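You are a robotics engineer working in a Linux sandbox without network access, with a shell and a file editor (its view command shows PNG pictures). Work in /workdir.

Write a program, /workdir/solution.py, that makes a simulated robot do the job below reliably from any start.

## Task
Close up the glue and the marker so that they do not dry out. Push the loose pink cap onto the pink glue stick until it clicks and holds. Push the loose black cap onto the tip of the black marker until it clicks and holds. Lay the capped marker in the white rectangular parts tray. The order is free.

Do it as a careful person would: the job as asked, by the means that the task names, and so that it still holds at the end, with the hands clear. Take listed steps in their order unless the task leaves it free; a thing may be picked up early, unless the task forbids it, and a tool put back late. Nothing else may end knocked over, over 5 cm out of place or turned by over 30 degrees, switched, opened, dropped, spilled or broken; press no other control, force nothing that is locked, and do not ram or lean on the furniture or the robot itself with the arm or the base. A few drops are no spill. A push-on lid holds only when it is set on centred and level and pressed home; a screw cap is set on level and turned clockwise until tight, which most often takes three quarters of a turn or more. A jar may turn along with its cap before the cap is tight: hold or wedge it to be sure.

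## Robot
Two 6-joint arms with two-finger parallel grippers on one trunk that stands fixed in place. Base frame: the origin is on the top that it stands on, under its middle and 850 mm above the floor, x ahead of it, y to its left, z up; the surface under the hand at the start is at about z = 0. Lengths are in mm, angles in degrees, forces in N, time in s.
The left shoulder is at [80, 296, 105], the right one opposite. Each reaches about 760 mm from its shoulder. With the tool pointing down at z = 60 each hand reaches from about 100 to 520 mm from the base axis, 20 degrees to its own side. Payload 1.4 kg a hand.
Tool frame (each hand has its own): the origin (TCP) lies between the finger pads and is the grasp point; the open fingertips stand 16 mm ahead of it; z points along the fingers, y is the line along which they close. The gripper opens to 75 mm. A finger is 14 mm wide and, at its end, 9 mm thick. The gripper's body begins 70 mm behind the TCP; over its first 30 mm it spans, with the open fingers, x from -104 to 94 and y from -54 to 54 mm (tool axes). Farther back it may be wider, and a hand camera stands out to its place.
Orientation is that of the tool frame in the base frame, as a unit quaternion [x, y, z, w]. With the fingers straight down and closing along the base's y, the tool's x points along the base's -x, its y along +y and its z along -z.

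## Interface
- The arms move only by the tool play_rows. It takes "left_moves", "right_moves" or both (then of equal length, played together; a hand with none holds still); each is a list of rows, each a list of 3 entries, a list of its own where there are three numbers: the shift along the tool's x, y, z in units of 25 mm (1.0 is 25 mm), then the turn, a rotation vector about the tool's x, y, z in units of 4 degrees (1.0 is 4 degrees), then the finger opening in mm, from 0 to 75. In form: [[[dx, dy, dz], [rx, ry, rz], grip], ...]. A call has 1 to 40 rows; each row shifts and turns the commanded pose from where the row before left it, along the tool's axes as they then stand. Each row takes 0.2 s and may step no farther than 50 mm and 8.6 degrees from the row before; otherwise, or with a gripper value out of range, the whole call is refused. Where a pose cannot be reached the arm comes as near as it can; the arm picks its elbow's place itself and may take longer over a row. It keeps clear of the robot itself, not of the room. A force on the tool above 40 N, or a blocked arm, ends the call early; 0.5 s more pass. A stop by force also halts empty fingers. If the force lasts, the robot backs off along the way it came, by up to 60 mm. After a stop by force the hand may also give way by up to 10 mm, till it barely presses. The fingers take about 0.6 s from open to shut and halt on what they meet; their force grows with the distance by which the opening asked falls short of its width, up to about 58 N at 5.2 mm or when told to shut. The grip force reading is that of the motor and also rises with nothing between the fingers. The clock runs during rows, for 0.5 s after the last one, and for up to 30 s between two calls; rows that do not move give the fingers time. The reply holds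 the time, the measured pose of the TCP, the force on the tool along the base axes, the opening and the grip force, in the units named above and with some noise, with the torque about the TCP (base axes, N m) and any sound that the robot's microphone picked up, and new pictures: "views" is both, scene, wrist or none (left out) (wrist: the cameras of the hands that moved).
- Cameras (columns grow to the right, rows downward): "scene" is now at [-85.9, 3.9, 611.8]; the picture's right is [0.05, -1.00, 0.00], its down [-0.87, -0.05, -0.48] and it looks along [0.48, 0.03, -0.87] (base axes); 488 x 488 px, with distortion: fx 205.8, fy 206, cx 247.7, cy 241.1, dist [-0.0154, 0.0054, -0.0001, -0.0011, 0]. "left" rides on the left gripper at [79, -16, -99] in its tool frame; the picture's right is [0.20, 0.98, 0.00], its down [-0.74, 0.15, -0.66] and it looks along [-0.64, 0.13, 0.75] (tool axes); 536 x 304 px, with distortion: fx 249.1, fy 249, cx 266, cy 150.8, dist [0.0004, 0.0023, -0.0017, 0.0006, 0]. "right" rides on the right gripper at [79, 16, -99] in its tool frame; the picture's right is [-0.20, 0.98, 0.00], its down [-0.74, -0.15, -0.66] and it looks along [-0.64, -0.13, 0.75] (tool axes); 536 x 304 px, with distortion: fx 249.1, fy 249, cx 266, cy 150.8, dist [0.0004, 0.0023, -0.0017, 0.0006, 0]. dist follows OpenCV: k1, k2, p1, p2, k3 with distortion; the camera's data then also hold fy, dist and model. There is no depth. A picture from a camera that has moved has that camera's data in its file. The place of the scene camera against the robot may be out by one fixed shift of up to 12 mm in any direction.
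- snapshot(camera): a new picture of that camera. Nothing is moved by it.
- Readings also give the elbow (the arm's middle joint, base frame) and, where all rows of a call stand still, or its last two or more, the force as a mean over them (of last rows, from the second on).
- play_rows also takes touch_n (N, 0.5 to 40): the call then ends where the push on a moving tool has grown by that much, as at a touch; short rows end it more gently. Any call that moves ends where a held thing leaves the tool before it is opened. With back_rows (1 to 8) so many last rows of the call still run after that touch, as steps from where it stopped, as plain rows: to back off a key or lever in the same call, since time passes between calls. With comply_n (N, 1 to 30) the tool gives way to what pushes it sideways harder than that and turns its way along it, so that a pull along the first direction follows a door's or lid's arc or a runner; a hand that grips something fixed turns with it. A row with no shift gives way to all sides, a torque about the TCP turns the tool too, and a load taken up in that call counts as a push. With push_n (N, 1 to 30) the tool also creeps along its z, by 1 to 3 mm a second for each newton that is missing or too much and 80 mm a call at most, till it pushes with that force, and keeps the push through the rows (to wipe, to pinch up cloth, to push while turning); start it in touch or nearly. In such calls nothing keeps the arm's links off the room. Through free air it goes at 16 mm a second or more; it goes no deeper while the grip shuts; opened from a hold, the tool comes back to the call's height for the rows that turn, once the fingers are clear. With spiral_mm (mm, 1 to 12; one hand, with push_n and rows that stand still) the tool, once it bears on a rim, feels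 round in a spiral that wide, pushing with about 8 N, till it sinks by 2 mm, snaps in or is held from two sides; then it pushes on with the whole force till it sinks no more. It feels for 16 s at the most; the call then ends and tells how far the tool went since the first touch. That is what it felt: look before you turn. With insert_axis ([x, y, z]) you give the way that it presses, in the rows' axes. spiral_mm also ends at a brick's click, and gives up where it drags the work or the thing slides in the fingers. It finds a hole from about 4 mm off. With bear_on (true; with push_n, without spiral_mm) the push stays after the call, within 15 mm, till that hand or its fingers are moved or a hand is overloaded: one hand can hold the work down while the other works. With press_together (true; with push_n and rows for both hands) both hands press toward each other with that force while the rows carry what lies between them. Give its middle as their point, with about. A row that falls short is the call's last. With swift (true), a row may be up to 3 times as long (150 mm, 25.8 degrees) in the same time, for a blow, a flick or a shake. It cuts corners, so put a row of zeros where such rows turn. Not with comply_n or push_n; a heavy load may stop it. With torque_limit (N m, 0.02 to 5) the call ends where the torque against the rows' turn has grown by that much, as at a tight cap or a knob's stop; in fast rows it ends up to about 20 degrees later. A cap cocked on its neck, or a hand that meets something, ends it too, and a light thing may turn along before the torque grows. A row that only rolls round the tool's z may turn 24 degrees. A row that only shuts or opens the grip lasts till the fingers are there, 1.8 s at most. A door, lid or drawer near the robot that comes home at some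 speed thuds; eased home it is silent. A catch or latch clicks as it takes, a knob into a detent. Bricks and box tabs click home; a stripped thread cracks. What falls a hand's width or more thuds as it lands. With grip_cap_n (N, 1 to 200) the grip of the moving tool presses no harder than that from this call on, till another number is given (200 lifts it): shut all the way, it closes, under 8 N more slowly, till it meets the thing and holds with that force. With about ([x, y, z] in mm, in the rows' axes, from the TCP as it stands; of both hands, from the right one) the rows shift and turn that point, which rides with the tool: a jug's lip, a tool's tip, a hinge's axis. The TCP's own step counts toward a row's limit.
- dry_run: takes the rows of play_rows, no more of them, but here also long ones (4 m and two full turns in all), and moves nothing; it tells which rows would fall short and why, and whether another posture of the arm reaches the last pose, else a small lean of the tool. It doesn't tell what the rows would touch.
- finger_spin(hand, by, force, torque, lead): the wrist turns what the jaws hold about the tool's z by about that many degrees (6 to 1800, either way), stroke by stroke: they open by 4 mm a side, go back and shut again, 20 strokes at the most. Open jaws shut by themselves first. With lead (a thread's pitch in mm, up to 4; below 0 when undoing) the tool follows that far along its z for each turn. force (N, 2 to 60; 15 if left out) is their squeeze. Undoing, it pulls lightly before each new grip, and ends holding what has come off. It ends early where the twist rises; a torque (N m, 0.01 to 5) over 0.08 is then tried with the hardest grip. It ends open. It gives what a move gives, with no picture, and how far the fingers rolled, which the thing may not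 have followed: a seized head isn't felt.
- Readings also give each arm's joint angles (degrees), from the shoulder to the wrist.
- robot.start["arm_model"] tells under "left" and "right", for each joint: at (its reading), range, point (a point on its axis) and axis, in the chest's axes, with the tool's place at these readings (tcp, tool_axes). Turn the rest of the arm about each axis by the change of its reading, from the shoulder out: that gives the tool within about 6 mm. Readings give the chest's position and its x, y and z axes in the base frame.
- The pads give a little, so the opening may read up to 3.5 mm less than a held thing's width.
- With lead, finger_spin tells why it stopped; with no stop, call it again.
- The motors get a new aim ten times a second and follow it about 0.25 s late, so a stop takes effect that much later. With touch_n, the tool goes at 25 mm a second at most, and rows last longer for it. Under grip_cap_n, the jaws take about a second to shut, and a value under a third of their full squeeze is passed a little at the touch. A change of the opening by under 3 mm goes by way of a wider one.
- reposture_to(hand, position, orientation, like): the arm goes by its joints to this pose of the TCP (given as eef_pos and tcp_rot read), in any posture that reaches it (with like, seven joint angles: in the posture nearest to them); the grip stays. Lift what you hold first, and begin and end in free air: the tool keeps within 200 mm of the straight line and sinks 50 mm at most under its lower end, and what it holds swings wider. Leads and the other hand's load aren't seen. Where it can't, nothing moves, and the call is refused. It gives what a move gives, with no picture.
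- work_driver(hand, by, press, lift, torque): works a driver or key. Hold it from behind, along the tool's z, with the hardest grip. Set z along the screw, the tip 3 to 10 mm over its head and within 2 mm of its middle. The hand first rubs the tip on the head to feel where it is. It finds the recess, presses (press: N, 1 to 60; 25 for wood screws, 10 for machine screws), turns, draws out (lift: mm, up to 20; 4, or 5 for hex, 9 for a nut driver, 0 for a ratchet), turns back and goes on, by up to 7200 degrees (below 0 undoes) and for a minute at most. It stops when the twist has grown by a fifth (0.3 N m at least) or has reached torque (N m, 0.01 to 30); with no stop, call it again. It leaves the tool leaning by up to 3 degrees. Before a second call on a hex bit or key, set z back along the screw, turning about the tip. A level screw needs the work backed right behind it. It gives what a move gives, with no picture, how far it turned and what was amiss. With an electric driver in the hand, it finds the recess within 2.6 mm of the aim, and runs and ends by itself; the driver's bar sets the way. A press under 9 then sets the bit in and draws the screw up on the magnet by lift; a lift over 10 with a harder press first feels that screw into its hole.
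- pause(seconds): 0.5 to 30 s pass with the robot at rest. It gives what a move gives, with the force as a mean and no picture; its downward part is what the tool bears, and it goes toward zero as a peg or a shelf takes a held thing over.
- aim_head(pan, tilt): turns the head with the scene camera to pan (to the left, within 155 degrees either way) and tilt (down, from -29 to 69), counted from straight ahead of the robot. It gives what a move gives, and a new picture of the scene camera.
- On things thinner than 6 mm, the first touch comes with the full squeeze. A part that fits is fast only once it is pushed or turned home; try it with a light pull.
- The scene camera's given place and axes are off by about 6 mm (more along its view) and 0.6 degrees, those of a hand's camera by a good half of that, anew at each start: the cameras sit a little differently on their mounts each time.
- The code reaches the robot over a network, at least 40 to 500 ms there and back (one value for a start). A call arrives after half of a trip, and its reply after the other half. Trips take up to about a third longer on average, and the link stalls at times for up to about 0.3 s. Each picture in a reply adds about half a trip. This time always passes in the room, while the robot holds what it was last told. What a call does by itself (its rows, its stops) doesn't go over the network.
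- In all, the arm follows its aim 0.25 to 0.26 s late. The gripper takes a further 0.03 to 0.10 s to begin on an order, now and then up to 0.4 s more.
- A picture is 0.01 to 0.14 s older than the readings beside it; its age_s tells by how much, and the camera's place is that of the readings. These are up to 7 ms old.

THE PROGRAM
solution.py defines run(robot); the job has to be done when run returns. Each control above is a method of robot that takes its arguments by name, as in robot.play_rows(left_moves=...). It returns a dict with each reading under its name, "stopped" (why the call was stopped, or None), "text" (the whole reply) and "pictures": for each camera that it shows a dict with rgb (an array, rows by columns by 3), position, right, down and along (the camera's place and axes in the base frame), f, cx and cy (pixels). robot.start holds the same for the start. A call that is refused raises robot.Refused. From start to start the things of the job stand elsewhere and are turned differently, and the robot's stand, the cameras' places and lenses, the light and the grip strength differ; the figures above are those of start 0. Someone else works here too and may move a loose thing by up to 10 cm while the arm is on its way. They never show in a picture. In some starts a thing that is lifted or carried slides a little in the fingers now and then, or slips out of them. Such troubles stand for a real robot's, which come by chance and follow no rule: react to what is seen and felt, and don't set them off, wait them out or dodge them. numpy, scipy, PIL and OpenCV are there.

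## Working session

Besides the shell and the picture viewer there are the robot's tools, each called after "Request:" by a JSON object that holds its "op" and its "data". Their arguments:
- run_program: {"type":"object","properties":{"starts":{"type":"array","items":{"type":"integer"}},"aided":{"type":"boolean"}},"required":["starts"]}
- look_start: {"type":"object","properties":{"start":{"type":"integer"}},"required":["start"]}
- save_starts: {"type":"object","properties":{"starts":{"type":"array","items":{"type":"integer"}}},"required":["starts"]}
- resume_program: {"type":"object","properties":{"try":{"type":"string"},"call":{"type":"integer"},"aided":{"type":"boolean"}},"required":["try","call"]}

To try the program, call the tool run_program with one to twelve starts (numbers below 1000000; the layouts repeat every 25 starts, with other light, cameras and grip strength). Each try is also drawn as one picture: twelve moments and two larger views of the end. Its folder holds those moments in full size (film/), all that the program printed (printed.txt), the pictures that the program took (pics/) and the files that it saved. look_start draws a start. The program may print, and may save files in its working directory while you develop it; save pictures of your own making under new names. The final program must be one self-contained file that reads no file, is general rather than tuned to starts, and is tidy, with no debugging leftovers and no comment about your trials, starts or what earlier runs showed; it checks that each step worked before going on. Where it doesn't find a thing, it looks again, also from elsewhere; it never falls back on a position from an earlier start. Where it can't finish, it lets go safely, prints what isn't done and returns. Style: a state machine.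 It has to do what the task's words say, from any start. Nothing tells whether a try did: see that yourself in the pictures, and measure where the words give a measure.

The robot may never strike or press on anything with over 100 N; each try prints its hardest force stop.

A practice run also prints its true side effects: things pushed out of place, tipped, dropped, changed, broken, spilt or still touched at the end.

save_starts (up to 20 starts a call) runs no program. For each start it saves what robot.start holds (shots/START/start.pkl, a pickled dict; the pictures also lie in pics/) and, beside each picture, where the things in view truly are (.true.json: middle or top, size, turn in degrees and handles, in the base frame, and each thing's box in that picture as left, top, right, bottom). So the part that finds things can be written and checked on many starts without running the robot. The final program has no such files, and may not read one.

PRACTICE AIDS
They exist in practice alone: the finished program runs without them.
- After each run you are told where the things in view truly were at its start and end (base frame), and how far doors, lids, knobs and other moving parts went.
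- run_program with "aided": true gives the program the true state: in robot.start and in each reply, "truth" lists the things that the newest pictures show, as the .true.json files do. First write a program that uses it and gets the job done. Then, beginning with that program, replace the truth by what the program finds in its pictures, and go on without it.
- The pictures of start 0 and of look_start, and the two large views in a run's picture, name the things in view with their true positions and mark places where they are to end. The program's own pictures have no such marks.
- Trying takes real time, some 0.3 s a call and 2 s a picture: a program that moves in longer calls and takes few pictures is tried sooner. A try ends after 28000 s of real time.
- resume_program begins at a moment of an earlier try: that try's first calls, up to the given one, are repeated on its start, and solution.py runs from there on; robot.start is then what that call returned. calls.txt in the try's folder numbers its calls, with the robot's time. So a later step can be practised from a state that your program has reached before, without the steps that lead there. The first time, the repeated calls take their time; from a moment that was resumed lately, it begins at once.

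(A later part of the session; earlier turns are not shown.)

Request:
{"op": "run_program", "data": {"starts": [88,89,90,91,92,93,94,95,96,97,98,99], "aided": true}}

```text
start 88: the program ran to its end; ended at 520 s after 275 calls; force stops 2, the hardest at 43 N; side effects: none; picture: runs/036_start88/film.png
truly, at the start (base frame, mm): glue stick middle [283.0, -2.0, 44.0], turned -64.0 degrees; marker middle [290.0, 129.0, 8.0], turned 0.0 degrees; piece tray top [567.0, 112.0, 6.0], turned -13.0 degrees; coffee spoon middle [445.0, 343.0, 93.0], turned -111.0 degrees; marker cap middle [320.0, 191.0, 18.0], turned -90.0 degrees; suction tool middle [525.0, -358.0, 60.0], turned -152.0 degrees; cup lid middle [457.0, 390.0, 120.0], turned -100.0 degrees; lid stopper middle [438.0, 398.0, 132.0], turned to 0.0 degrees (shut 0.0, open 80.0); stepped puzzle piece middle [411.0, -162.0, 3.0], turned -174.0 degrees; cup middle [452.0, 382.0, 76.0], turned -100.0 degrees; cup pallet middle [250.0, -355.0, 25.0], turned -90.0 degrees; lid stopper middle [555.0, 379.0, 132.0], turned to 0.0 degrees (shut 0.0, open 80.0); puzzle tile middle [435.0, -109.0, 3.0], turned -84.0 degrees; glue cap middle [270.0, -140.0, 19.0], turned -90.0 degrees; puzzle tray middle [567.0, 112.0, 8.0], turned -13.0 degrees; coffee spoon middle [596.0, 352.0, 93.0], turned -67.0 degrees
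truly, at the end (base frame, mm): glue stick middle [284.0, 0.0, 44.0], turned -64.0 degrees; marker middle [573.0, 119.0, 14.0], turned -77.0 degrees; piece tray top [567.0, 113.0, 6.0], turned -12.0 degrees; cup pallet middle [250.0, -355.0, 25.0], turned -90.0 degrees; coffee spoon middle [445.0, 343.0, 93.0], turned -111.0 degrees; lid stopper middle [438.0, 398.0, 132.0], turned to 0.0 degrees (shut 0.0, open 80.0); cup lid middle [457.0, 390.0, 120.0], turned -100.0 degrees; cup middle [452.0, 382.0, 76.0], turned -100.0 degrees; cup lid middle [451.0, 494.0, 120.0], turned 141.0 degrees; lid stopper middle [460.0, 513.0, 132.0], turned to 0.0 degrees (shut 0.0, open 80.0); stepped puzzle piece middle [411.0, -162.0, 3.0], turned -174.0 degrees; suction tool middle [525.0, -358.0, 60.0], turned -152.0 degrees; lid stopper middle [555.0, 379.0, 132.0], turned to 0.0 degrees (shut 0.0, open 80.0); glue cap middle [284.0, 0.0, 85.0], turned -39.0 degrees; cup pallet middle [510.0, 444.0, 26.0], turned -90.0 degrees; cup lid middle [570.0, 393.0, 120.0], turned -54.0 degrees
truly, parts that move: lid stopper turns from 0 (shut) to 80 (open) degrees: 0 at the start, 0 to 0 on the way, 0 at the end; lid stopper turns from 0 (shut) to 80 (open) degrees: 0 at the start, 0 to 0 on the way, 0 at the end; lid stopper turns from 0 (shut) to 80 (open) degrees: 0 at the start, 0 to 0 on the way, 0 at the end; lid stopper turns from 0 (shut) to 80 (open) degrees: 0 at the start, 0 to 0 on the way, 0 at the end
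PICK: the marker is not where it was expected | SET_DOWN: a move ended early (stopped in row  | SET_DOWN: a move ended early (stopped in row  | end DONE t519

start 89: the program ran to its end; ended at 417 s after 286 calls; force stops 0; side effects: none; picture: runs/036_start89/film.png
truly, at the start (base frame, mm): glue stick middle [217.0, -98.0, 44.0], turned 171.0 degrees; marker middle [290.0, 79.0, 8.0], turned 0.0 degrees; piece tray top [570.0, 72.0, 6.0], turned -49.0 degrees; coffee spoon middle [445.0, 293.0, 93.0], turned -111.0 degrees; lid stopper middle [438.0, 348.0, 132.0], turned to 0.0 degrees (shut 0.0, open 80.0); cup lid middle [457.0, 340.0, 120.0], turned -100.0 degrees; cup middle [452.0, 332.0, 76.0], turned -100.0 degrees; stepped puzzle piece middle [411.0, -212.0, 3.0], turned -174.0 degrees; lid stopper middle [555.0, 329.0, 132.0], turned to 0.0 degrees (shut 0.0, open 80.0); cup lid middle [451.0, 444.0, 120.0], turned 141.0 degrees; cup middle [446.0, 452.0, 76.0], turned 141.0 degrees; cup lid middle [570.0, 343.0, 120.0], turned -54.0 degrees; lid stopper middle [460.0, 463.0, 132.0], turned to 0.0 degrees (shut 0.0, open 80.0); suction tool middle [525.0, -408.0, 60.0], turned -152.0 degrees; coffee spoon middle [416.0, 477.0, 93.0], turned 128.0 degrees; cup pallet middle [510.0, 394.0, 26.0], turned -90.0 degrees
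truly, at the end (base frame, mm): glue stick middle [216.0, -99.0, 44.0], turned 171.0 degrees; marker middle [571.0, 69.0, 14.0], turned 0.0 degrees; piece tray top [569.0, 73.0, 6.0], turned -49.0 degrees; cup pallet middle [250.0, -405.0, 25.0], turned -90.0 degrees; lid stopper middle [438.0, 348.0, 132.0], turned to 0.0 degrees (shut 0.0, open 80.0); coffee spoon middle [445.0, 293.0, 93.0], turned -111.0 degrees; cup lid middle [457.0, 340.0, 120.0], turned -100.0 degrees; glue cap middle [216.0, -99.0, 85.0], turned -19.0 degrees; cup middle [452.0, 332.0, 76.0], turned -100.0 degrees; cup lid middle [451.0, 444.0, 120.0], turned 141.0 degrees; lid stopper middle [460.0, 463.0, 132.0], turned to 0.0 degrees (shut 0.0, open 80.0); cup middle [446.0, 452.0, 76.0], turned 141.0 degrees; stepped puzzle piece middle [411.0, -212.0, 3.0], turned -174.0 degrees; puzzle tile middle [435.0, -159.0, 3.0], turned -84.0 degrees; suction tool middle [525.0, -408.0, 60.0], turned -152.0 degrees; L-shaped puzzle piece middle [399.0, -114.0, 3.0], turned -172.0 degrees
truly, parts that move: lid stopper turns from 0 (shut) to 80 (open) degrees: 0 at the start, 0 to 0 on the way, 0 at the end; lid stopper turns from 0 (shut) to 80 (open) degrees: 0 at the start, 0 to 0 on the way, 0 at the end; lid stopper turns from 0 (shut) to 80 (open) degrees: 0 at the start, 0 to 0 on the way, 0 at the end; lid stopper turns from 0 (shut) to 80 (open) degrees: 0 at the start, 0 to 0 on the way, 0 at the end
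PICK: the marker is not where it was expected | end DONE t417

start 90: the program ran to its end; ended at 288 s after 168 calls; force stops 0; side effects: none; picture: runs/036_start90/film.png
truly, at the start (base frame, mm): glue stick middle [348.0, -103.0, 44.0], turned -15.0 degrees; marker middle [290.0, 129.0, 8.0], turned 0.0 degrees; piece tray top [517.0, 140.0, 4.0], turned 30.0 degrees; coffee spoon middle [445.0, 343.0, 93.0], turned -111.0 degrees; marker cap middle [320.0, 191.0, 18.0], turned -90.0 degrees; suction tool middle [525.0, -358.0, 60.0], turned -152.0 degrees; cup lid middle [457.0, 390.0, 120.0], turned -100.0 degrees; lid stopper middle [438.0, 398.0, 132.0], turned to 0.0 degrees (shut 0.0, open 80.0); stepped puzzle piece middle [411.0, -162.0, 3.0], turned -174.0 degrees; cup middle [452.0, 382.0, 76.0], turned -100.0 degrees; cup pallet middle [250.0, -355.0, 25.0], turned -90.0 degrees; puzzle tray middle [517.0, 140.0, 6.0], turned 30.0 degrees; lid stopper middle [555.0, 379.0, 132.0], turned to 0.0 degrees (shut 0.0, open 80.0); puzzle tile middle [435.0, -109.0, 3.0], turned -84.0 degrees; glue cap middle [270.0, -140.0, 19.0], turned -90.0 degrees; cup lid middle [570.0, 393.0, 120.0], turned -54.0 degrees
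truly, at the end (base frame, mm): glue stick middle [349.0, -102.0, 44.0], turned -15.0 degrees; marker middle [526.0, 132.0, 12.0], turned 90.0 degrees; piece tray top [518.0, 140.0, 4.0], turned 30.0 degrees; cup pallet middle [250.0, -355.0, 25.0], turned -90.0 degrees; lid stopper middle [438.0, 398.0, 132.0], turned to 0.0 degrees (shut 0.0, open 80.0); coffee spoon middle [445.0, 343.0, 93.0], turned -111.0 degrees; cup lid middle [457.0, 390.0, 120.0], turned -100.0 degrees; cup middle [452.0, 382.0, 76.0], turned -100.0 degrees; glue cap middle [349.0, -102.0, 85.0], turned -68.0 degrees; cup lid middle [451.0, 494.0, 120.0], turned 141.0 degrees; lid stopper middle [460.0, 513.0, 132.0], turned to 0.0 degrees (shut 0.0, open 80.0); stepped puzzle piece middle [411.0, -162.0, 3.0], turned -174.0 degrees; suction tool middle [525.0, -358.0, 60.0], turned -152.0 degrees; lid stopper middle [555.0, 379.0, 132.0], turned to 0.0 degrees (shut 0.0, open 80.0); cup pallet middle [510.0, 444.0, 26.0], turned -90.0 degrees; cup lid middle [570.0, 393.0, 120.0], turned -54.0 degrees
truly, parts that move: lid stopper turns from 0 (shut) to 80 (open) degrees: 0 at the start, 0 to 0 on the way, 0 at the end; lid stopper turns from 0 (shut) to 80 (open) degrees: 0 at the start, 0 to 0 on the way, 0 at the end; lid stopper turns from 0 (shut) to 80 (open) degrees: 0 at the start, 0 to 0 on the way, 0 at the end; lid stopper turns from 0 (shut) to 80 (open) degrees: 0 at the start, 0 to 0 on the way, 0 at the end
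PICK: the marker is not where it was expected | end DONE t288

start 91: the program ran to its end; ended at 305 s after 171 calls; force stops 0; side effects: none; picture: runs/036_start91/film.png
truly, at the start (base frame, mm): glue stick middle [167.0, -6.0, 44.0], turned 172.0 degrees; marker middle [290.0, 179.0, 8.0], turned 0.0 degrees; piece tray top [501.0, 246.0, 4.0], turned 61.0 degrees; coffee spoon middle [445.0, 393.0, 93.0], turned -111.0 degrees; suction tool middle [525.0, -308.0, 60.0], turned -152.0 degrees; marker cap middle [320.0, 241.0, 18.0], turned -90.0 degrees; cup lid middle [457.0, 440.0, 120.0], turned -100.0 degrees; lid stopper middle [438.0, 448.0, 132.0], turned to 0.0 degrees (shut 0.0, open 80.0); cup middle [452.0, 432.0, 76.0], turned -100.0 degrees; puzzle tray middle [501.0, 246.0, 6.0], turned 61.0 degrees; cup pallet middle [250.0, -305.0, 25.0], turned -90.0 degrees; lid stopper middle [555.0, 429.0, 132.0], turned to 0.0 degrees (shut 0.0, open 80.0); cup lid middle [570.0, 443.0, 120.0], turned -54.0 degrees; stepped puzzle piece middle [411.0, -112.0, 3.0], turned -174.0 degrees; cup pallet middle [510.0, 494.0, 26.0], turned -90.0 degrees; cup lid middle [451.0, 544.0, 120.0], turned 141.0 degrees
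truly, at the end (base frame, mm): glue stick middle [168.0, -4.0, 44.0], turned 172.0 degrees; marker middle [504.0, 239.0, 12.0], turned 180.0 degrees; piece tray top [501.0, 246.0, 4.0], turned 61.0 degrees; cup pallet middle [250.0, -305.0, 25.0], turned -90.0 degrees; coffee spoon middle [445.0, 393.0, 93.0], turned -111.0 degrees; cup lid middle [457.0, 440.0, 120.0], turned -100.0 degrees; cup middle [452.0, 432.0, 76.0], turned -100.0 degrees; cup lid middle [451.0, 544.0, 120.0], turned 141.0 degrees; suction tool middle [525.0, -308.0, 60.0], turned -152.0 degrees; marker cap middle [505.0, 291.0, 11.0], turned 180.0 degrees; puzzle tray middle [501.0, 246.0, 6.0], turned 61.0 degrees; stepped puzzle piece middle [411.0, -112.0, 3.0], turned -174.0 degrees; glue cap middle [168.0, -4.0, 85.0], turned -53.0 degrees; lid stopper middle [555.0, 429.0, 132.0], turned to 0.0 degrees (shut 0.0, open 80.0); cup pallet middle [510.0, 494.0, 26.0], turned -90.0 degrees; cup lid middle [570.0, 443.0, 120.0], turned -54.0 degrees
truly, parts that move: lid stopper turns from 0 (shut) to 80 (open) degrees: 0 at the start, 0 to 0 on the way, 0 at the end; lid stopper turns from 0 (shut) to 80 (open) degrees: 0 at the start, 0 to 0 on the way, 0 at the end; lid stopper turns from 0 (shut) to 80 (open) degrees: 0 at the start, 0 to 0 on the way, 0 at the end; lid stopper turns from 0 (shut) to 80 (open) degrees: 0 at the start, 0 to 0 on the way, 0 at the end; lid stopper turns from 0 (shut) to 80 (open) degrees: 0 at the start, 0 to 0 on the way, 0 at the end
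PICK: the marker is not where it was expected | end DONE t304

start 92: the program crashed; ended at 212 s after 68 calls; force stops 0; side effects: marker/cap is still touched; picture: runs/036_start92/film.png
truly, at the start (base frame, mm): glue stick middle [345.0, 61.0, 44.0], turned -18.0 degrees; marker middle [290.0, 129.0, 8.0], turned 0.0 degrees; piece tray top [452.0, 220.0, 6.0], turned -33.0 degrees; coffee spoon middle [445.0, 343.0, 93.0], turned -111.0 degrees; lid stopper middle [438.0, 398.0, 132.0], turned to 0.0 degrees (shut 0.0, open 80.0); cup lid middle [457.0, 390.0, 120.0], turned -100.0 degrees; cup middle [452.0, 382.0, 76.0], turned -100.0 degrees; suction tool middle [525.0, -358.0, 60.0], turned -152.0 degrees; puzzle tray middle [452.0, 220.0, 8.0], turned -33.0 degrees; lid stopper middle [555.0, 379.0, 132.0], turned to 0.0 degrees (shut 0.0, open 80.0); marker cap middle [320.0, 191.0, 18.0], turned -90.0 degrees; stepped puzzle piece middle [411.0, -162.0, 3.0], turned -174.0 degrees; cup pallet middle [250.0, -355.0, 25.0], turned -90.0 degrees; cup lid middle [570.0, 393.0, 120.0], turned -54.0 degrees; cup middle [573.0, 384.0, 76.0], turned -54.0 degrees; cup lid middle [451.0, 494.0, 120.0], turned 141.0 degrees
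truly, at the end (base frame, mm): glue stick middle [345.0, 61.0, 44.0], turned -18.0 degrees; marker middle [231.0, 86.0, 8.0], turned -91.0 degrees; piece tray top [452.0, 220.0, 6.0], turned -33.0 degrees; marker cap middle [197.0, -151.0, 153.0], turned -116.0 degrees; glue cap middle [270.0, -140.0, 19.0], turned -90.0 degrees; cup pallet middle [250.0, -355.0, 25.0], turned -90.0 degrees; stepped puzzle piece middle [411.0, -162.0, 3.0], turned -174.0 degrees; L-shaped puzzle piece middle [399.0, -64.0, 3.0], turned -172.0 degrees; puzzle tile middle [435.0, -109.0, 3.0], turned -84.0 degrees; puzzle tray middle [452.0, 220.0, 8.0], turned -33.0 degrees; coffee spoon middle [445.0, 343.0, 93.0], turned -111.0 degrees; suction tool middle [525.0, -358.0, 60.0], turned -152.0 degrees; puzzle bar middle [588.0, -146.0, 3.0], turned -176.0 degrees; cup middle [452.0, 382.0, 76.0], turned -100.0 degrees; puzzle bar middle [579.0, -38.0, 3.0], turned -178.0 degrees; lid stopper middle [438.0, 398.0, 132.0], turned to 0.0 degrees (shut 0.0, open 80.0)
truly, parts that move: lid stopper turns from 0 (shut) to 80 (open) degrees: 0 at the start, 0 to 0 on the way, 0 at the end; lid stopper turns from 0 (shut) to 80 (open) degrees: 0 at the start, 0 to 0 on the way, 0 at the end; lid stopper turns from 0 (shut) to 80 (open) degrees: 0 at the start, 0 to 0 on the way, 0 at the end; lid stopper turns from 0 (shut) to 80 (open) degrees: 0 at the start, 0 to 0 on the way, 0 at the end
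d has no free way | RECOVER: the left hand has no free way | RECOVER: the left hand has no free way | RECOVER: the left hand has no free way | RECOVER: the left hand has no free way | RECOVER: the left hand has no free way | RECOVER: the left hand has no free way | RECOVER: the left hand has no free way | Not done: the black cap is not on the marker. | Not done: the capped marker was not seen to l
Traceback (most recent call last):
  File "solution.py", line 2225, in run
    try: _run(robot)
         ~~~~^^^^^^^
  File "solution.py", line 2134, in run
    Job(robot).run()
    ~~~~~~~~~~~~~~^^
  File "solution.py", line 2188, in g
    out = f(self, *a, **k); note(self, out, *a, **k); return out
  File "solution.py", line 1928, in run
    state = getattr(self, state.name.lower())()
  File "solution.py", line 2193, in g
    note(self, *a, **k); return f(self, *a, **k)
                                ~^^^^^^^^^^^^^^^
  File "solution.py", line 1976, in choose
    return self._gather()
           ~~~~~~~~~~~~^^
  File "solution.py", line 2012, in _gather
    return self._fetch([cap], hands) if hands else self._relocate(body, "right")
                                                   ~~~~~~~~~~~~~~^^^^^^^^^^^^^^^
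  File "solution.py", line 2031, in _relocate
    plan, hand = max(((self.planner.grasp(thing, hand, usable=False), hand) for hand in free),
                 ~~~^^^^^^^^^^^^^^^^^^^^^^^^^^^^^^^^^^^^^^^^^^^^^^^^^^^^^^^^^^^^^^^^^^^^^^^^^^
ValueError: max() iterable argument is empty

start 93: the program ran to its end; ended at 305 s after 196 calls; force stops 0; side effects: none; picture: runs/036_start93/film.png
truly, at the start (base frame, mm): glue stick middle [202.0, -58.0, 44.0], turned -109.0 degrees; marker middle [290.0, 129.0, 8.0], turned 0.0 degrees; piece tray top [557.0, 170.0, 6.0], turned 81.0 degrees; coffee spoon middle [445.0, 343.0, 93.0], turned -111.0 degrees; marker cap middle [320.0, 191.0, 18.0], turned -90.0 degrees; suction tool middle [525.0, -358.0, 60.0], turned -152.0 degrees; cup lid middle [457.0, 390.0, 120.0], turned -100.0 degrees; stepped puzzle piece middle [411.0, -162.0, 3.0], turned -174.0 degrees; lid stopper middle [438.0, 398.0, 132.0], turned to 0.0 degrees (shut 0.0, open 80.0); cup pallet middle [250.0, -355.0, 25.0], turned -90.0 degrees; cup middle [452.0, 382.0, 76.0], turned -100.0 degrees; puzzle tray middle [557.0, 170.0, 8.0], turned 81.0 degrees; glue cap middle [270.0, -140.0, 19.0], turned -90.0 degrees; puzzle tile middle [435.0, -109.0, 3.0], turned -84.0 degrees; lid stopper middle [555.0, 379.0, 132.0], turned to 0.0 degrees (shut 0.0, open 80.0); cup lid middle [570.0, 393.0, 120.0], turned -54.0 degrees
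truly, at the end (base frame, mm): glue stick middle [202.0, -59.0, 44.0], turned -109.0 degrees; marker middle [556.0, 162.0, 12.0], turned 18.0 degrees; piece tray top [555.0, 169.0, 4.0], turned 82.0 degrees; cup pallet middle [250.0, -355.0, 25.0], turned -90.0 degrees; coffee spoon middle [445.0, 343.0, 93.0], turned -111.0 degrees; lid stopper middle [438.0, 398.0, 132.0], turned to 0.0 degrees (shut 0.0, open 80.0); cup lid middle [457.0, 390.0, 120.0], turned -100.0 degrees; cup middle [452.0, 382.0, 76.0], turned -100.0 degrees; glue cap middle [202.0, -59.0, 85.0], turned -40.0 degrees; cup lid middle [451.0, 494.0, 120.0], turned 141.0 degrees; lid stopper middle [460.0, 513.0, 132.0], turned to 0.0 degrees (shut 0.0, open 80.0); stepped puzzle piece middle [411.0, -162.0, 3.0], turned -174.0 degrees; suction tool middle [525.0, -358.0, 60.0], turned -152.0 degrees; lid stopper middle [555.0, 379.0, 132.0], turned to 0.0 degrees (shut 0.0, open 80.0); cup pallet middle [510.0, 444.0, 26.0], turned -90.0 degrees; cup lid middle [570.0, 393.0, 120.0], turned -54.0 degrees
truly, parts that move: lid stopper turns from 0 (shut) to 80 (open) degrees: 0 at the start, 0 to 0 on the way, 0 at the end; lid stopper turns from 0 (shut) to 80 (open) degrees: 0 at the start, 0 to 0 on the way, 0 at the end; lid stopper turns from 0 (shut) to 80 (open) degrees: 0 at the start, 0 to 0 on the way, 0 at the end; lid stopper turns from 0 (shut) to 80 (open) degrees: 0 at the start, 0 to 0 on the way, 0 at the end
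end DONE t305

start 94: the program ran to its end; ended at 536 s after 288 calls; force stops 0; side effects: none; picture: runs/036_start94/film.png
truly, at the start (base frame, mm): glue stick middle [309.0, -183.0, 44.0], turned 3.0 degrees; marker middle [290.0, 129.0, 8.0], turned 0.0 degrees; piece tray top [407.0, 51.0, 6.0], turned -138.0 degrees; coffee spoon middle [445.0, 343.0, 93.0], turned -111.0 degrees; marker cap middle [320.0, 191.0, 18.0], turned -90.0 degrees; suction tool middle [525.0, -358.0, 60.0], turned -152.0 degrees; cup lid middle [457.0, 390.0, 120.0], turned -100.0 degrees; stepped puzzle piece middle [411.0, -162.0, 3.0], turned -174.0 degrees; lid stopper middle [438.0, 398.0, 132.0], turned to 0.0 degrees (shut 0.0, open 80.0); cup pallet middle [250.0, -355.0, 25.0], turned -90.0 degrees; cup middle [452.0, 382.0, 76.0], turned -100.0 degrees; puzzle tray middle [407.0, 51.0, 8.0], turned -138.0 degrees; puzzle tile middle [435.0, -109.0, 3.0], turned -84.0 degrees; lid stopper middle [555.0, 379.0, 132.0], turned to 0.0 degrees (shut 0.0, open 80.0); glue cap middle [270.0, -140.0, 19.0], turned -90.0 degrees; coffee spoon middle [596.0, 352.0, 93.0], turned -67.0 degrees
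truly, at the end (base frame, mm): glue stick middle [312.0, -183.0, 44.0], turned 3.0 degrees; marker middle [416.0, 50.0, 14.0], turned 98.0 degrees; piece tray top [407.0, 51.0, 6.0], turned -138.0 degrees; cup pallet middle [250.0, -355.0, 25.0], turned -90.0 degrees; glue cap middle [312.0, -183.0, 85.0], turned -74.0 degrees; coffee spoon middle [445.0, 343.0, 93.0], turned -111.0 degrees; lid stopper middle [438.0, 398.0, 132.0], turned to 0.0 degrees (shut 0.0, open 80.0); cup lid middle [457.0, 390.0, 120.0], turned -100.0 degrees; cup middle [452.0, 382.0, 76.0], turned -100.0 degrees; cup lid middle [451.0, 494.0, 120.0], turned 141.0 degrees; lid stopper middle [460.0, 513.0, 132.0], turned to 0.0 degrees (shut 0.0, open 80.0); stepped puzzle piece middle [411.0, -162.0, 3.0], turned -174.0 degrees; suction tool middle [525.0, -358.0, 60.0], turned -152.0 degrees; lid stopper middle [555.0, 379.0, 132.0], turned to 0.0 degrees (shut 0.0, open 80.0); cup pallet middle [510.0, 444.0, 26.0], turned -90.0 degrees; cup lid middle [570.0, 393.0, 120.0], turned -54.0 degrees
truly, parts that move: lid stopper turns from 0 (shut) to 80 (open) degrees: 0 at the start, 0 to 0 on the way, 0 at the end; lid stopper turns from 0 (shut) to 80 (open) degrees: 0 at the start, 0 to 0 on the way, 0 at the end; lid stopper turns from 0 (shut) to 80 (open) degrees: 0 at the start, 0 to 0 on the way, 0 at the end; lid stopper turns from 0 (shut) to 80 (open) degrees: 0 at the start, 0 to 0 on the way, 0 at the end
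PICK: the marker is not where it was expected | MEET: the pink cap is not seen from both side | RECOVER: the right hand has no free way | end DONE t535

start 95: the program ran to its end; ended at 467 s after 228 calls; force stops 0; side effects: none; picture: runs/036_start95/film.png
truly, at the start (base frame, mm): glue stick middle [279.0, -244.0, 44.0], turned -14.0 degrees; marker middle [290.0, 79.0, 8.0], turned 0.0 degrees; piece tray top [539.0, 11.0, 4.0], turned 80.0 degrees; coffee spoon middle [445.0, 293.0, 93.0], turned -111.0 degrees; lid stopper middle [438.0, 348.0, 132.0], turned to 0.0 degrees (shut 0.0, open 80.0); cup lid middle [457.0, 340.0, 120.0], turned -100.0 degrees; cup middle [452.0, 332.0, 76.0], turned -100.0 degrees; stepped puzzle piece middle [411.0, -212.0, 3.0], turned -174.0 degrees; cup lid middle [451.0, 444.0, 120.0], turned 141.0 degrees; lid stopper middle [555.0, 329.0, 132.0], turned to 0.0 degrees (shut 0.0, open 80.0); cup middle [446.0, 452.0, 76.0], turned 141.0 degrees; lid stopper middle [460.0, 463.0, 132.0], turned to 0.0 degrees (shut 0.0, open 80.0); cup lid middle [570.0, 343.0, 120.0], turned -54.0 degrees; suction tool middle [525.0, -408.0, 60.0], turned -152.0 degrees; coffee spoon middle [416.0, 477.0, 93.0], turned 128.0 degrees; cup pallet middle [510.0, 394.0, 26.0], turned -90.0 degrees
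truly, at the end (base frame, mm): glue stick middle [282.0, -242.0, 44.0], turned -13.0 degrees; marker middle [533.0, 6.0, 12.0], turned -39.0 degrees; piece tray top [538.0, 12.0, 4.0], turned 80.0 degrees; glue cap middle [282.0, -242.0, 85.0], turned -5.0 degrees; cup pallet middle [250.0, -405.0, 25.0], turned -90.0 degrees; lid stopper middle [438.0, 348.0, 132.0], turned to 0.0 degrees (shut 0.0, open 80.0); coffee spoon middle [445.0, 293.0, 93.0], turned -111.0 degrees; cup lid middle [457.0, 340.0, 120.0], turned -100.0 degrees; cup middle [452.0, 332.0, 76.0], turned -100.0 degrees; cup lid middle [451.0, 444.0, 120.0], turned 141.0 degrees; lid stopper middle [460.0, 463.0, 132.0], turned to 0.0 degrees (shut 0.0, open 80.0); cup middle [446.0, 452.0, 76.0], turned 141.0 degrees; stepped puzzle piece middle [411.0, -212.0, 3.0], turned -174.0 degrees; puzzle tile middle [435.0, -159.0, 3.0], turned -84.0 degrees; suction tool middle [525.0, -408.0, 60.0], turned -152.0 degrees; L-shaped puzzle piece middle [399.0, -114.0, 3.0], turned -172.0 degrees
truly, parts that move: lid stopper turns from 0 (shut) to 80 (open) degrees: 0 at the start, 0 to 0 on the way, 0 at the end; lid stopper turns from 0 (shut) to 80 (open) degrees: 0 at the start, 0 to 0 on the way, 0 at the end; lid stopper turns from 0 (shut) to 80 (open) degrees: 0 at the start, 0 to 0 on the way, 0 at the end; lid stopper turns from 0 (shut) to 80 (open) degrees: 0 at the start, 0 to 0 on the way, 0 at the end
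end DONE t465

start 96: the program ran to its end; ended at 285 s after 169 calls; force stops 0; side effects: none; picture: runs/036_start96/film.png
truly, at the start (base frame, mm): glue stick middle [238.0, 4.0, 44.0], turned -104.0 degrees; marker middle [290.0, 129.0, 8.0], turned 0.0 degrees; piece tray top [488.0, 0.0, 4.0], turned 98.0 degrees; coffee spoon middle [445.0, 343.0, 93.0], turned -111.0 degrees; marker cap middle [320.0, 191.0, 18.0], turned -90.0 degrees; suction tool middle [525.0, -358.0, 60.0], turned -152.0 degrees; cup lid middle [457.0, 390.0, 120.0], turned -100.0 degrees; stepped puzzle piece middle [411.0, -162.0, 3.0], turned -174.0 degrees; lid stopper middle [438.0, 398.0, 132.0], turned to 0.0 degrees (shut 0.0, open 80.0); cup pallet middle [250.0, -355.0, 25.0], turned -90.0 degrees; cup middle [452.0, 382.0, 76.0], turned -100.0 degrees; puzzle tile middle [435.0, -109.0, 3.0], turned -84.0 degrees; lid stopper middle [555.0, 379.0, 132.0], turned to 0.0 degrees (shut 0.0, open 80.0); glue cap middle [270.0, -140.0, 19.0], turned -90.0 degrees; cup lid middle [570.0, 393.0, 120.0], turned -54.0 degrees; cup middle [573.0, 384.0, 76.0], turned -54.0 degrees
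truly, at the end (base frame, mm): glue stick middle [239.0, 5.0, 44.0], turned -104.0 degrees; marker middle [493.0, -9.0, 12.0], turned -25.0 degrees; piece tray top [488.0, 0.0, 4.0], turned 97.0 degrees; cup pallet middle [250.0, -355.0, 25.0], turned -90.0 degrees; lid stopper middle [438.0, 398.0, 132.0], turned to 0.0 degrees (shut 0.0, open 80.0); coffee spoon middle [445.0, 343.0, 93.0], turned -111.0 degrees; cup lid middle [457.0, 390.0, 120.0], turned -100.0 degrees; cup middle [452.0, 382.0, 76.0], turned -100.0 degrees; cup lid middle [451.0, 494.0, 120.0], turned 141.0 degrees; lid stopper middle [460.0, 513.0, 132.0], turned to 0.0 degrees (shut 0.0, open 80.0); stepped puzzle piece middle [411.0, -162.0, 3.0], turned -174.0 degrees; suction tool middle [525.0, -358.0, 60.0], turned -152.0 degrees; glue cap middle [239.0, 5.0, 85.0], turned -39.0 degrees; lid stopper middle [555.0, 379.0, 132.0], turned to 0.0 degrees (shut 0.0, open 80.0); cup pallet middle [510.0, 444.0, 26.0], turned -90.0 degrees; cup lid middle [570.0, 393.0, 120.0], turned -54.0 degrees
truly, parts that move: lid stopper turns from 0 (shut) to 80 (open) degrees: 0 at the start, 0 to 0 on the way, 0 at the end; lid stopper turns from 0 (shut) to 80 (open) degrees: 0 at the start, 0 to 0 on the way, 0 at the end; lid stopper turns from 0 (shut) to 80 (open) degrees: 0 at the start, 0 to 0 on the way, 0 at the end; lid stopper turns from 0 (shut) to 80 (open) degrees: 0 at the start, 0 to 0 on the way, 0 at the end
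end DONE t284

start 97: the program ran to its end; ended at 347 s after 186 calls; force stops 0; side effects: none; picture: runs/036_start97/film.png
truly, at the start (base frame, mm): glue stick middle [188.0, -102.0, 44.0], turned -154.0 degrees; marker middle [290.0, 129.0, 8.0], turned 0.0 degrees; piece tray top [572.0, 156.0, 6.0], turned -17.0 degrees; coffee spoon middle [445.0, 343.0, 93.0], turned -111.0 degrees; marker cap middle [320.0, 191.0, 18.0], turned -90.0 degrees; suction tool middle [525.0, -358.0, 60.0], turned -152.0 degrees; stepped puzzle piece middle [411.0, -162.0, 3.0], turned -174.0 degrees; cup lid middle [457.0, 390.0, 120.0], turned -100.0 degrees; lid stopper middle [438.0, 398.0, 132.0], turned to 0.0 degrees (shut 0.0, open 80.0); cup pallet middle [250.0, -355.0, 25.0], turned -90.0 degrees; cup middle [452.0, 382.0, 76.0], turned -100.0 degrees; puzzle tile middle [435.0, -109.0, 3.0], turned -84.0 degrees; glue cap middle [270.0, -140.0, 19.0], turned -90.0 degrees; lid stopper middle [555.0, 379.0, 132.0], turned to 0.0 degrees (shut 0.0, open 80.0); puzzle tray middle [572.0, 156.0, 8.0], turned -17.0 degrees; cup lid middle [570.0, 393.0, 120.0], turned -54.0 degrees
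truly, at the end (base frame, mm): glue stick middle [188.0, -102.0, 44.0], turned -154.0 degrees; marker middle [579.0, 167.0, 14.0], turned -114.0 degrees; piece tray top [572.0, 159.0, 6.0], turned -16.0 degrees; glue cap middle [188.0, -102.0, 85.0], turned -105.0 degrees; cup pallet middle [250.0, -355.0, 25.0], turned -90.0 degrees; stepped puzzle piece middle [411.0, -162.0, 3.0], turned -174.0 degrees; L-shaped puzzle piece middle [399.0, -64.0, 3.0], turned -172.0 degrees; puzzle tile middle [435.0, -109.0, 3.0], turned -84.0 degrees; coffee spoon middle [445.0, 343.0, 93.0], turned -111.0 degrees; lid stopper middle [438.0, 398.0, 132.0], turned to 0.0 degrees (shut 0.0, open 80.0); cup lid middle [457.0, 390.0, 120.0], turned -100.0 degrees; cup middle [452.0, 382.0, 76.0], turned -100.0 degrees; marker cap middle [528.0, 155.0, 14.0], turned -75.0 degrees; suction tool middle [525.0, -358.0, 60.0], turned -152.0 degrees; puzzle tray middle [572.0, 159.0, 8.0], turned -16.0 degrees; puzzle bar middle [588.0, -146.0, 3.0], turned -176.0 degrees
truly, parts that move: lid stopper turns from 0 (shut) to 80 (open) degrees: 0 at the start, 0 to 0 on the way, 0 at the end; lid stopper turns from 0 (shut) to 80 (open) degrees: 0 at the start, 0 to 0 on the way, 0 at the end; lid stopper turns from 0 (shut) to 80 (open) degrees: 0 at the start, 0 to 0 on the way, 0 at the end; lid stopper turns from 0 (shut) to 80 (open) degrees: 0 at the start, 0 to 0 on the way, 0 at the end
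end DONE t326

start 98: the program ran to its end; ended at 348 s after 198 calls; force stops 0; side effects: none; picture: runs/036_start98/film.png
truly, at the start (base frame, mm): glue stick middle [340.0, -129.0, 44.0], turned -68.0 degrees; marker middle [290.0, 129.0, 8.0], turned 0.0 degrees; piece tray top [546.0, 95.0, 6.0], turned -76.0 degrees; coffee spoon middle [445.0, 343.0, 93.0], turned -111.0 degrees; marker cap middle [320.0, 191.0, 18.0], turned -90.0 degrees; suction tool middle [525.0, -358.0, 60.0], turned -152.0 degrees; cup lid middle [457.0, 390.0, 120.0], turned -100.0 degrees; lid stopper middle [438.0, 398.0, 132.0], turned to 0.0 degrees (shut 0.0, open 80.0); stepped puzzle piece middle [411.0, -162.0, 3.0], turned -174.0 degrees; cup middle [452.0, 382.0, 76.0], turned -100.0 degrees; cup pallet middle [250.0, -355.0, 25.0], turned -90.0 degrees; lid stopper middle [555.0, 379.0, 132.0], turned to 0.0 degrees (shut 0.0, open 80.0); glue cap middle [270.0, -140.0, 19.0], turned -90.0 degrees; puzzle tile middle [435.0, -109.0, 3.0], turned -84.0 degrees; puzzle tray middle [546.0, 95.0, 8.0], turned -76.0 degrees; coffee spoon middle [596.0, 352.0, 93.0], turned -67.0 degrees
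truly, at the end (base frame, mm): glue stick middle [339.0, -129.0, 44.0], turned -67.0 degrees; marker middle [549.0, 82.0, 14.0], turned 43.0 degrees; piece tray top [546.0, 95.0, 6.0], turned -76.0 degrees; cup pallet middle [250.0, -355.0, 25.0], turned -90.0 degrees; coffee spoon middle [445.0, 343.0, 93.0], turned -111.0 degrees; lid stopper middle [438.0, 398.0, 132.0], turned to 0.0 degrees (shut 0.0, open 80.0); cup lid middle [457.0, 390.0, 120.0], turned -100.0 degrees; glue cap middle [339.0, -129.0, 85.0], turned -68.0 degrees; cup middle [452.0, 382.0, 76.0], turned -100.0 degrees; cup lid middle [451.0, 494.0, 120.0], turned 141.0 degrees; lid stopper middle [460.0, 513.0, 132.0], turned to 0.0 degrees (shut 0.0, open 80.0); stepped puzzle piece middle [411.0, -162.0, 3.0], turned -174.0 degrees; suction tool middle [525.0, -358.0, 60.0], turned -152.0 degrees; lid stopper middle [555.0, 379.0, 132.0], turned to 0.0 degrees (shut 0.0, open 80.0); cup pallet middle [510.0, 444.0, 26.0], turned -90.0 degrees; cup lid middle [570.0, 393.0, 120.0], turned -54.0 degrees
truly, parts that move: lid stopper turns from 0 (shut) to 80 (open) degrees: 0 at the start, 0 to 0 on the way, 0 at the end; lid stopper turns from 0 (shut) to 80 (open) degrees: 0 at the start, 0 to 0 on the way, 0 at the end; lid stopper turns from 0 (shut) to 80 (open) degrees: 0 at the start, 0 to 0 on the way, 0 at the end; lid stopper turns from 0 (shut) to 80 (open) degrees: 0 at the start, 0 to 0 on the way, 0 at the end
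end DONE t347

start 99: the program ran to its end; ended at 301 s after 164 calls; force stops 0; side effects: none; picture: runs/036_start99/film.png
truly, at the start (base frame, mm): glue stick middle [187.0, 53.0, 44.0], turned 140.0 degrees; marker middle [290.0, 129.0, 8.0], turned 0.0 degrees; piece tray top [572.0, 108.0, 6.0], turned -31.0 degrees; coffee spoon middle [445.0, 343.0, 93.0], turned -111.0 degrees; marker cap middle [320.0, 191.0, 18.0], turned -90.0 degrees; suction tool middle [525.0, -358.0, 60.0], turned -152.0 degrees; cup lid middle [457.0, 390.0, 120.0], turned -100.0 degrees; lid stopper middle [438.0, 398.0, 132.0], turned to 0.0 degrees (shut 0.0, open 80.0); stepped puzzle piece middle [411.0, -162.0, 3.0], turned -174.0 degrees; cup middle [452.0, 382.0, 76.0], turned -100.0 degrees; cup pallet middle [250.0, -355.0, 25.0], turned -90.0 degrees; lid stopper middle [555.0, 379.0, 132.0], turned to 0.0 degrees (shut 0.0, open 80.0); puzzle tile middle [435.0, -109.0, 3.0], turned -84.0 degrees; glue cap middle [270.0, -140.0, 19.0], turned -90.0 degrees; cup lid middle [570.0, 393.0, 120.0], turned -54.0 degrees; puzzle tray middle [572.0, 108.0, 8.0], turned -31.0 degrees
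truly, at the end (base frame, mm): glue stick middle [187.0, 54.0, 44.0], turned 140.0 degrees; marker middle [574.0, 101.0, 15.0], turned -178.0 degrees; piece tray top [572.0, 107.0, 6.0], turned -32.0 degrees; cup pallet middle [250.0, -355.0, 25.0], turned -90.0 degrees; lid stopper middle [438.0, 398.0, 132.0], turned to 0.0 degrees (shut 0.0, open 80.0); coffee spoon middle [445.0, 343.0, 93.0], turned -111.0 degrees; cup lid middle [457.0, 390.0, 120.0], turned -100.0 degrees; cup middle [452.0, 382.0, 76.0], turned -100.0 degrees; cup lid middle [451.0, 494.0, 120.0], turned 141.0 degrees; glue cap middle [187.0, 54.0, 85.0], turned -14.0 degrees; lid stopper middle [460.0, 513.0, 132.0], turned to 0.0 degrees (shut 0.0, open 80.0); cup middle [446.0, 502.0, 76.0], turned 141.0 degrees; stepped puzzle piece middle [411.0, -162.0, 3.0], turned -174.0 degrees; suction tool middle [525.0, -358.0, 60.0], turned -152.0 degrees; lid stopper middle [555.0, 379.0, 132.0], turned to 0.0 degrees (shut 0.0, open 80.0); cup pallet middle [510.0, 444.0, 26.0], turned -90.0 degrees
truly, parts that move: lid stopper turns from 0 (shut) to 80 (open) degrees: 0 at the start, 0 to 0 on the way, 0 at the end; lid stopper turns from 0 (shut) to 80 (open) degrees: 0 at the start, 0 to 0 on the way, 0 at the end; lid stopper turns from 0 (shut) to 80 (open) degrees: 0 at the start, 0 to 0 on the way, 0 at the end; lid stopper turns from 0 (shut) to 80 (open) degrees: 0 at the start, 0 to 0 on the way, 0 at the end
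PICK: the marker is not where it was expected | end DONE t300
```

```bash
cd /workdir/dev; cat tr.py; ls ../runs/036_start92; cut -c1-220 ../runs/036_start92/trace.txt | head -120
```

```text
# compact trace: python tr.py RUN START [from-fit to-fit] [v]
import sys,re,glob,ast
L=open(glob.glob(f'/workdir/runs/{sys.argv[1]}_start{sys.argv[2]}/trace.txt')[0]).read().splitlines()
verbose='v' in sys.argv; A=[x for x in sys.argv if x!='v']
a,b=(int(A[3]),int(A[4])) if len(A)>3 else (-1,9999)
n=-1;o='';last='';seen={}
AB={'black cap':'bc','pink cap':'pc','glue stick':'gs','marker':'mk','capped marker':'CM','capped glue stick':'CG','tray':'tr'}
for l in L:
    l=l.strip()
    m=re.match(r'fit (\d+) \[(.*?)\] (\S+) (.*?) [lr]\[',l)
    if m:
        n=int(m[1]); l='#%s %s'%(m[1],re.sub(r'0\.(\d\d)',r'\1',m[4]))
        if not verbose: last='#%s'%m[1]; continue
    if l.startswith('found'):
        cam,rest=l[6:].split(' ',1); t=''
        for name,merit,mid,ax in ast.literal_eval(rest):
            old=seen.get(name); up=abs(ax[2])>.7
            if (old is None and name!='tray') or (old and (max(abs(x-y) for x,y in zip(old[0],mid))>20 or old[1]!=up)):
                t+=' %s%.2f(%d,%d%s)'%(AB[name],merit,mid[0],mid[1],'' if up else ' ax%.1f,%.1f'%tuple(ax[:2]))
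            seen[name]=(mid,up)
        if a<=n<=b: o+=' <'+cam[0]+t+'>'
        continue
    if not a<=n<=b: continue
    if l.startswith(('creep','lower')):
        if verbose: o+=' '+l[0]+l[6:].replace(' ','/')
        continue
    if l.startswith(('before','mount')) or (not verbose and l.startswith(('mouth','press','pull','reach'))): continue
    if l.startswith(('press','pull')): l=re.sub(r'array|\s+|\[\[.*','',l)
    l=re.sub(r'\s+',' ',l).replace('mouth ','M').replace('array','').replace("'",'').replace(', ',',').replace('stopped in row','row').replace('None [heard: ','[')
    for k in sorted(AB,key=len,reverse=True): l=l.replace('the '+k,AB[k]).replace(k,AB[k])
    l=re.sub(r'^[A-Z_]+: ','!! ',l)
    if l.isupper() and not l.startswith('M['):
        if last: o+=' '+last; last=''
        if l in('CHOOSE','SURVEY','HAND_OVER'): continue
        o+=(' ' if l in('RECOVER','SLIDE_ON','PRESS') else '\n')+l
    else: o+=' | '+l[:80]
print(o)
calls.txt
film
film.png
fit000.pkl
fit000l.png
fit001.pkl
fit001l.png
fit002.pkl
fit002l.png
fit003.pkl
fit003l.png
fit004.pkl
fit004l.png
fit005.pkl
fit005l.png
fit006.pkl
fit006l.png
fit007.pkl
fit007l.png
fit008.pkl
fit008l.png
fit009.pkl
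fit009l.png
fit010.pkl
fit010l.png
fit011.pkl
fit011r.png
fit012.pkl
fit012r.png
fit013.pkl
fit013r.png
fit014.pkl
fit014r.png
fit015.pkl
fit015l.png
fit016.pkl
fit016l.png
fit017.pkl
fit017l.png
fit018.pkl
fit018l.png
log.pkl
pics
printed.txt
solution.py
trace.txt
PREPARE
SURVEY
  found scene [('tray', 1.06, [444.0, 219.0, 6.0], [0.0, 0.0, 1.0]), ('black cap', 1.02, [320.0, 190.0, 18.0], [0.0, 0.0, 1.0]), ('pink cap', 1.01, [267.0, -142.0, 18.0], [0.0, 0.0, 1.0]), ('marker', 0.86, [286.0, 126.0,
CHOOSE
  plan 0.38 marker l s103
  plan 1.0 black cap r s30
PICK
  fit 0 ['marker'] 30 l0:0.92/186 l[-0.2 -2.6  2.  -1.7  0.1  0. ] 1.5s
  fit 1 ['marker'] 7 l0:0.25/51 l[ 3.7 -0.7 10.3  0.8 -0.3  0.5] 0.8s
  fit 2 ['marker'] 20 l0:0.26/45 l[ 5.   5.9 -0.6 -2.8  0.6  1. ] 3.5s
  fit 3 ['marker'] 20 l0:0.26/45 l[ 5.2  6.1 -0.4 -2.8  0.6  1. ] 6.4s
  fit 4 ['marker'] 20 l0:0.26/46 l[ 5.3  7.5  1.5 -2.5  0.5  1. ] 4.4s
  fit 5 ['marker'] 20 l0:0.24/42 l[ 5.5  9.3  4.2 -1.9  0.3  1. ] 4.4s
  fit 6 ['marker'] 20 l0:0.27/51 l[ 0.9 -4.8  1.8 -1.6  0.3  0.9] 8.8s
PICK: the marker is not where it was expected
RECOVER
SURVEY
  found scene [('tray', 1.16, [444.0, 219.0, 6.0], [0.0, 0.0, 1.0]), ('black cap', 1.12, [320.0, 190.0, 18.0], [0.0, 0.0, 1.0]), ('pink cap', 1.12, [267.0, -142.0, 18.0], [0.0, 0.0, 1.0]), ('marker', 0.92, [261.0, 66.0, 
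CHOOSE
  plan 0.31 marker l s87
  plan 1.0 black cap r s29
PICK
  fit 7 ['marker'] 30 l0:0.93/188 l[-4.2 -7.4 -1.6 -2.5  1.1  0. ] 4.2s
  fit 8 ['marker'] 7 l0:0.92/187 l[-6.3 -5.3 -3.3 -2.5  1.2 -0.1] 1.4s
  fit 9 ['marker'] 4 l0:0.90/183 l[-6.3 -4.7 -2.8 -2.4  1.  -0.1] 1.3s
  lower 1.4 1.3
  lower 2.1 1.4
  fit 10 ['marker'] 6 l0:0.95/117 l[ 0.  0. -0.  0.  0.  0.] 0.8s
CHOOSE
  plan 1.0 black cap r s29
PICK
  fit 11 ['black cap'] 30 r0:1.00/60 r[  4.6 -10.7  -5.1  -4.5   1.2  -0.8] 0.6s
  fit 12 ['black cap'] 7 r0:1.00/60 r[  2.8 -11.2 -10.1  -3.1   0.5  -0.4] 0.5s
  fit 13 ['black cap'] 4 r0:1.00/60 r[ 1.7 -7.7 -9.5 -3.9  0.7 -0.2] 0.3s
  lower 2.1 1.0
  lower 2.4 0.8
  fit 14 ['black cap'] 6 r0:1.00/32 r[ 0.  0.  0.  0. -0.  0.] 0.4s
CHOOSE
MEET
  plan 0.92 [array([228., 172., 107.]), array([169.,  82., 154.])] [29, 87]
  ! 110.9 stopped in row 12 (left hand): the held thing left the tool; the commanded pose is now the measured one []
MEET: a move ended early (stopped in row 12 (left hand): the held thing left the tool; the commanded pose is now the measured one)
RECOVER
RECOVER: the marker is not in the left hand
RECOVER
SURVEY
  found scene [('tray', 1.15, [444.0, 219.0, 6.0], [0.0, 0.0, 1.0]), ('pink cap', 1.13, [267.0, -143.0, 18.0], [0.0, 0.0, 1.0]), ('glue stick', 0.9, [339.0, 59.0, 44.0], [0.0, 0.0, 1.0]), ('marker', 0.57, [326.0, 244.0, 
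  found scene [('tray', 1.16, [444.0, 219.0, 6.0], [0.0, 0.0, 1.0]), ('pink cap', 1.13, [267.0, -143.0, 18.0], [0.0, 0.0, 1.0]), ('glue stick', 0.9, [339.0, 59.0, 44.0], [0.0, 0.0, 1.0]), ('marker', 0.59, [326.0, 245.0, 
  found scene [('tray', 1.16, [444.0, 219.0, 6.0], [0.0, 0.0, 1.0]), ('pink cap', 1.13, [267.0, -143.0, 18.0], [0.0, 0.0, 1.0]), ('glue stick', 0.9, [339.0, 59.0, 44.0], [0.0, 0.0, 1.0]), ('marker', 0.72, [326.0, 244.0, 
CHOOSE
  plan 0.82 marker l s103
PICK
  fit 15 ['marker'] 30 l0:0.92/187 l[-5.7 -7.5  4.2  0.  -0.8 -0. ] 4.4s
  fit 16 ['marker'] 7 l0:0.95/192 l[-2.1 -2.8  1.2  1.1 -2.1 -0.1] 0.4s
  fit 17 ['marker'] 4 l0:0.89/180 l[-1.5 -1.   0.8  1.1 -1.9 -0. ] 0.3s
  lower 2.4 0.1
  lower 1.2 1.4
  fit 18 ['marker'] 6 l0:0.93/114 l[ 0. -0.  0. -0. -0. -0.] 1.1s
CHOOSE
MEET
  plan 0.68 [array([233., -16.,  91.]), array([137., -59., 137.])] [29, 103]
MEET: the left hand has no free way
RECOVER
RECOVER: the left hand has no free way
RECOVER
RECOVER: the left hand has no free way
RECOVER
RECOVER: the left hand has no free way
RECOVER
RECOVER: the left hand has no free way
RECOVER
RECOVER: the left hand has no free way
RECOVER
RECOVER: the left hand has no free way
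RECOVER
RECOVER: the left hand has no free way
RECOVER
RECOVER: the left hand has no free way
RECOVER
RECOVER: the left hand has no free way
RECOVER
RECOVER: the left hand has no free way
RECOVER
RECOVER: the left hand has no free way
RECOVER
RECOVER: the left hand has no free way
RECOVER
RECOVER: the left hand has no free way
RECOVER
RECOVER: the left hand has no free way
RECOVER
RECOVER: the left hand has no free way
RECOVER
RECOVER: the left hand has no free way
RECOVER
RECOVER: the left hand has no free way
RECOVER
RECOVER: the left hand has no free way
RECOVER
RECOVER: the left hand has no free way
RECOVER
RECOVER: the left hand has no free way
RECOVER
RECOVER: the left hand has no free way
GIVE_UP
Not done: the black cap is not on the marker.
Not done: the capped marker was not seen to lie in the tray.
  plan 1.0 [161.  81.  21.] tilt 91.0 s103
  ! 205.9 stopped in row 12 (left hand): the held thing left the tool; the commanded pose is now the measured one []
  plan 1.0 [188.  -8.  31.] tilt 2.0 s29
SURVEY
  found scene [('pink cap', 1.13, [267.0, -143.0, 18.0], [0.0, 0.0, 1.0]), ('tray', 0.7, [444.0, 219.0, 6.0], [0.0, 0.0, 1.0]), ('glue stick', 0.7, [339.0, 59.0, 44.0], [0.0, 0.0, 1.0])]
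CHOOSE
```

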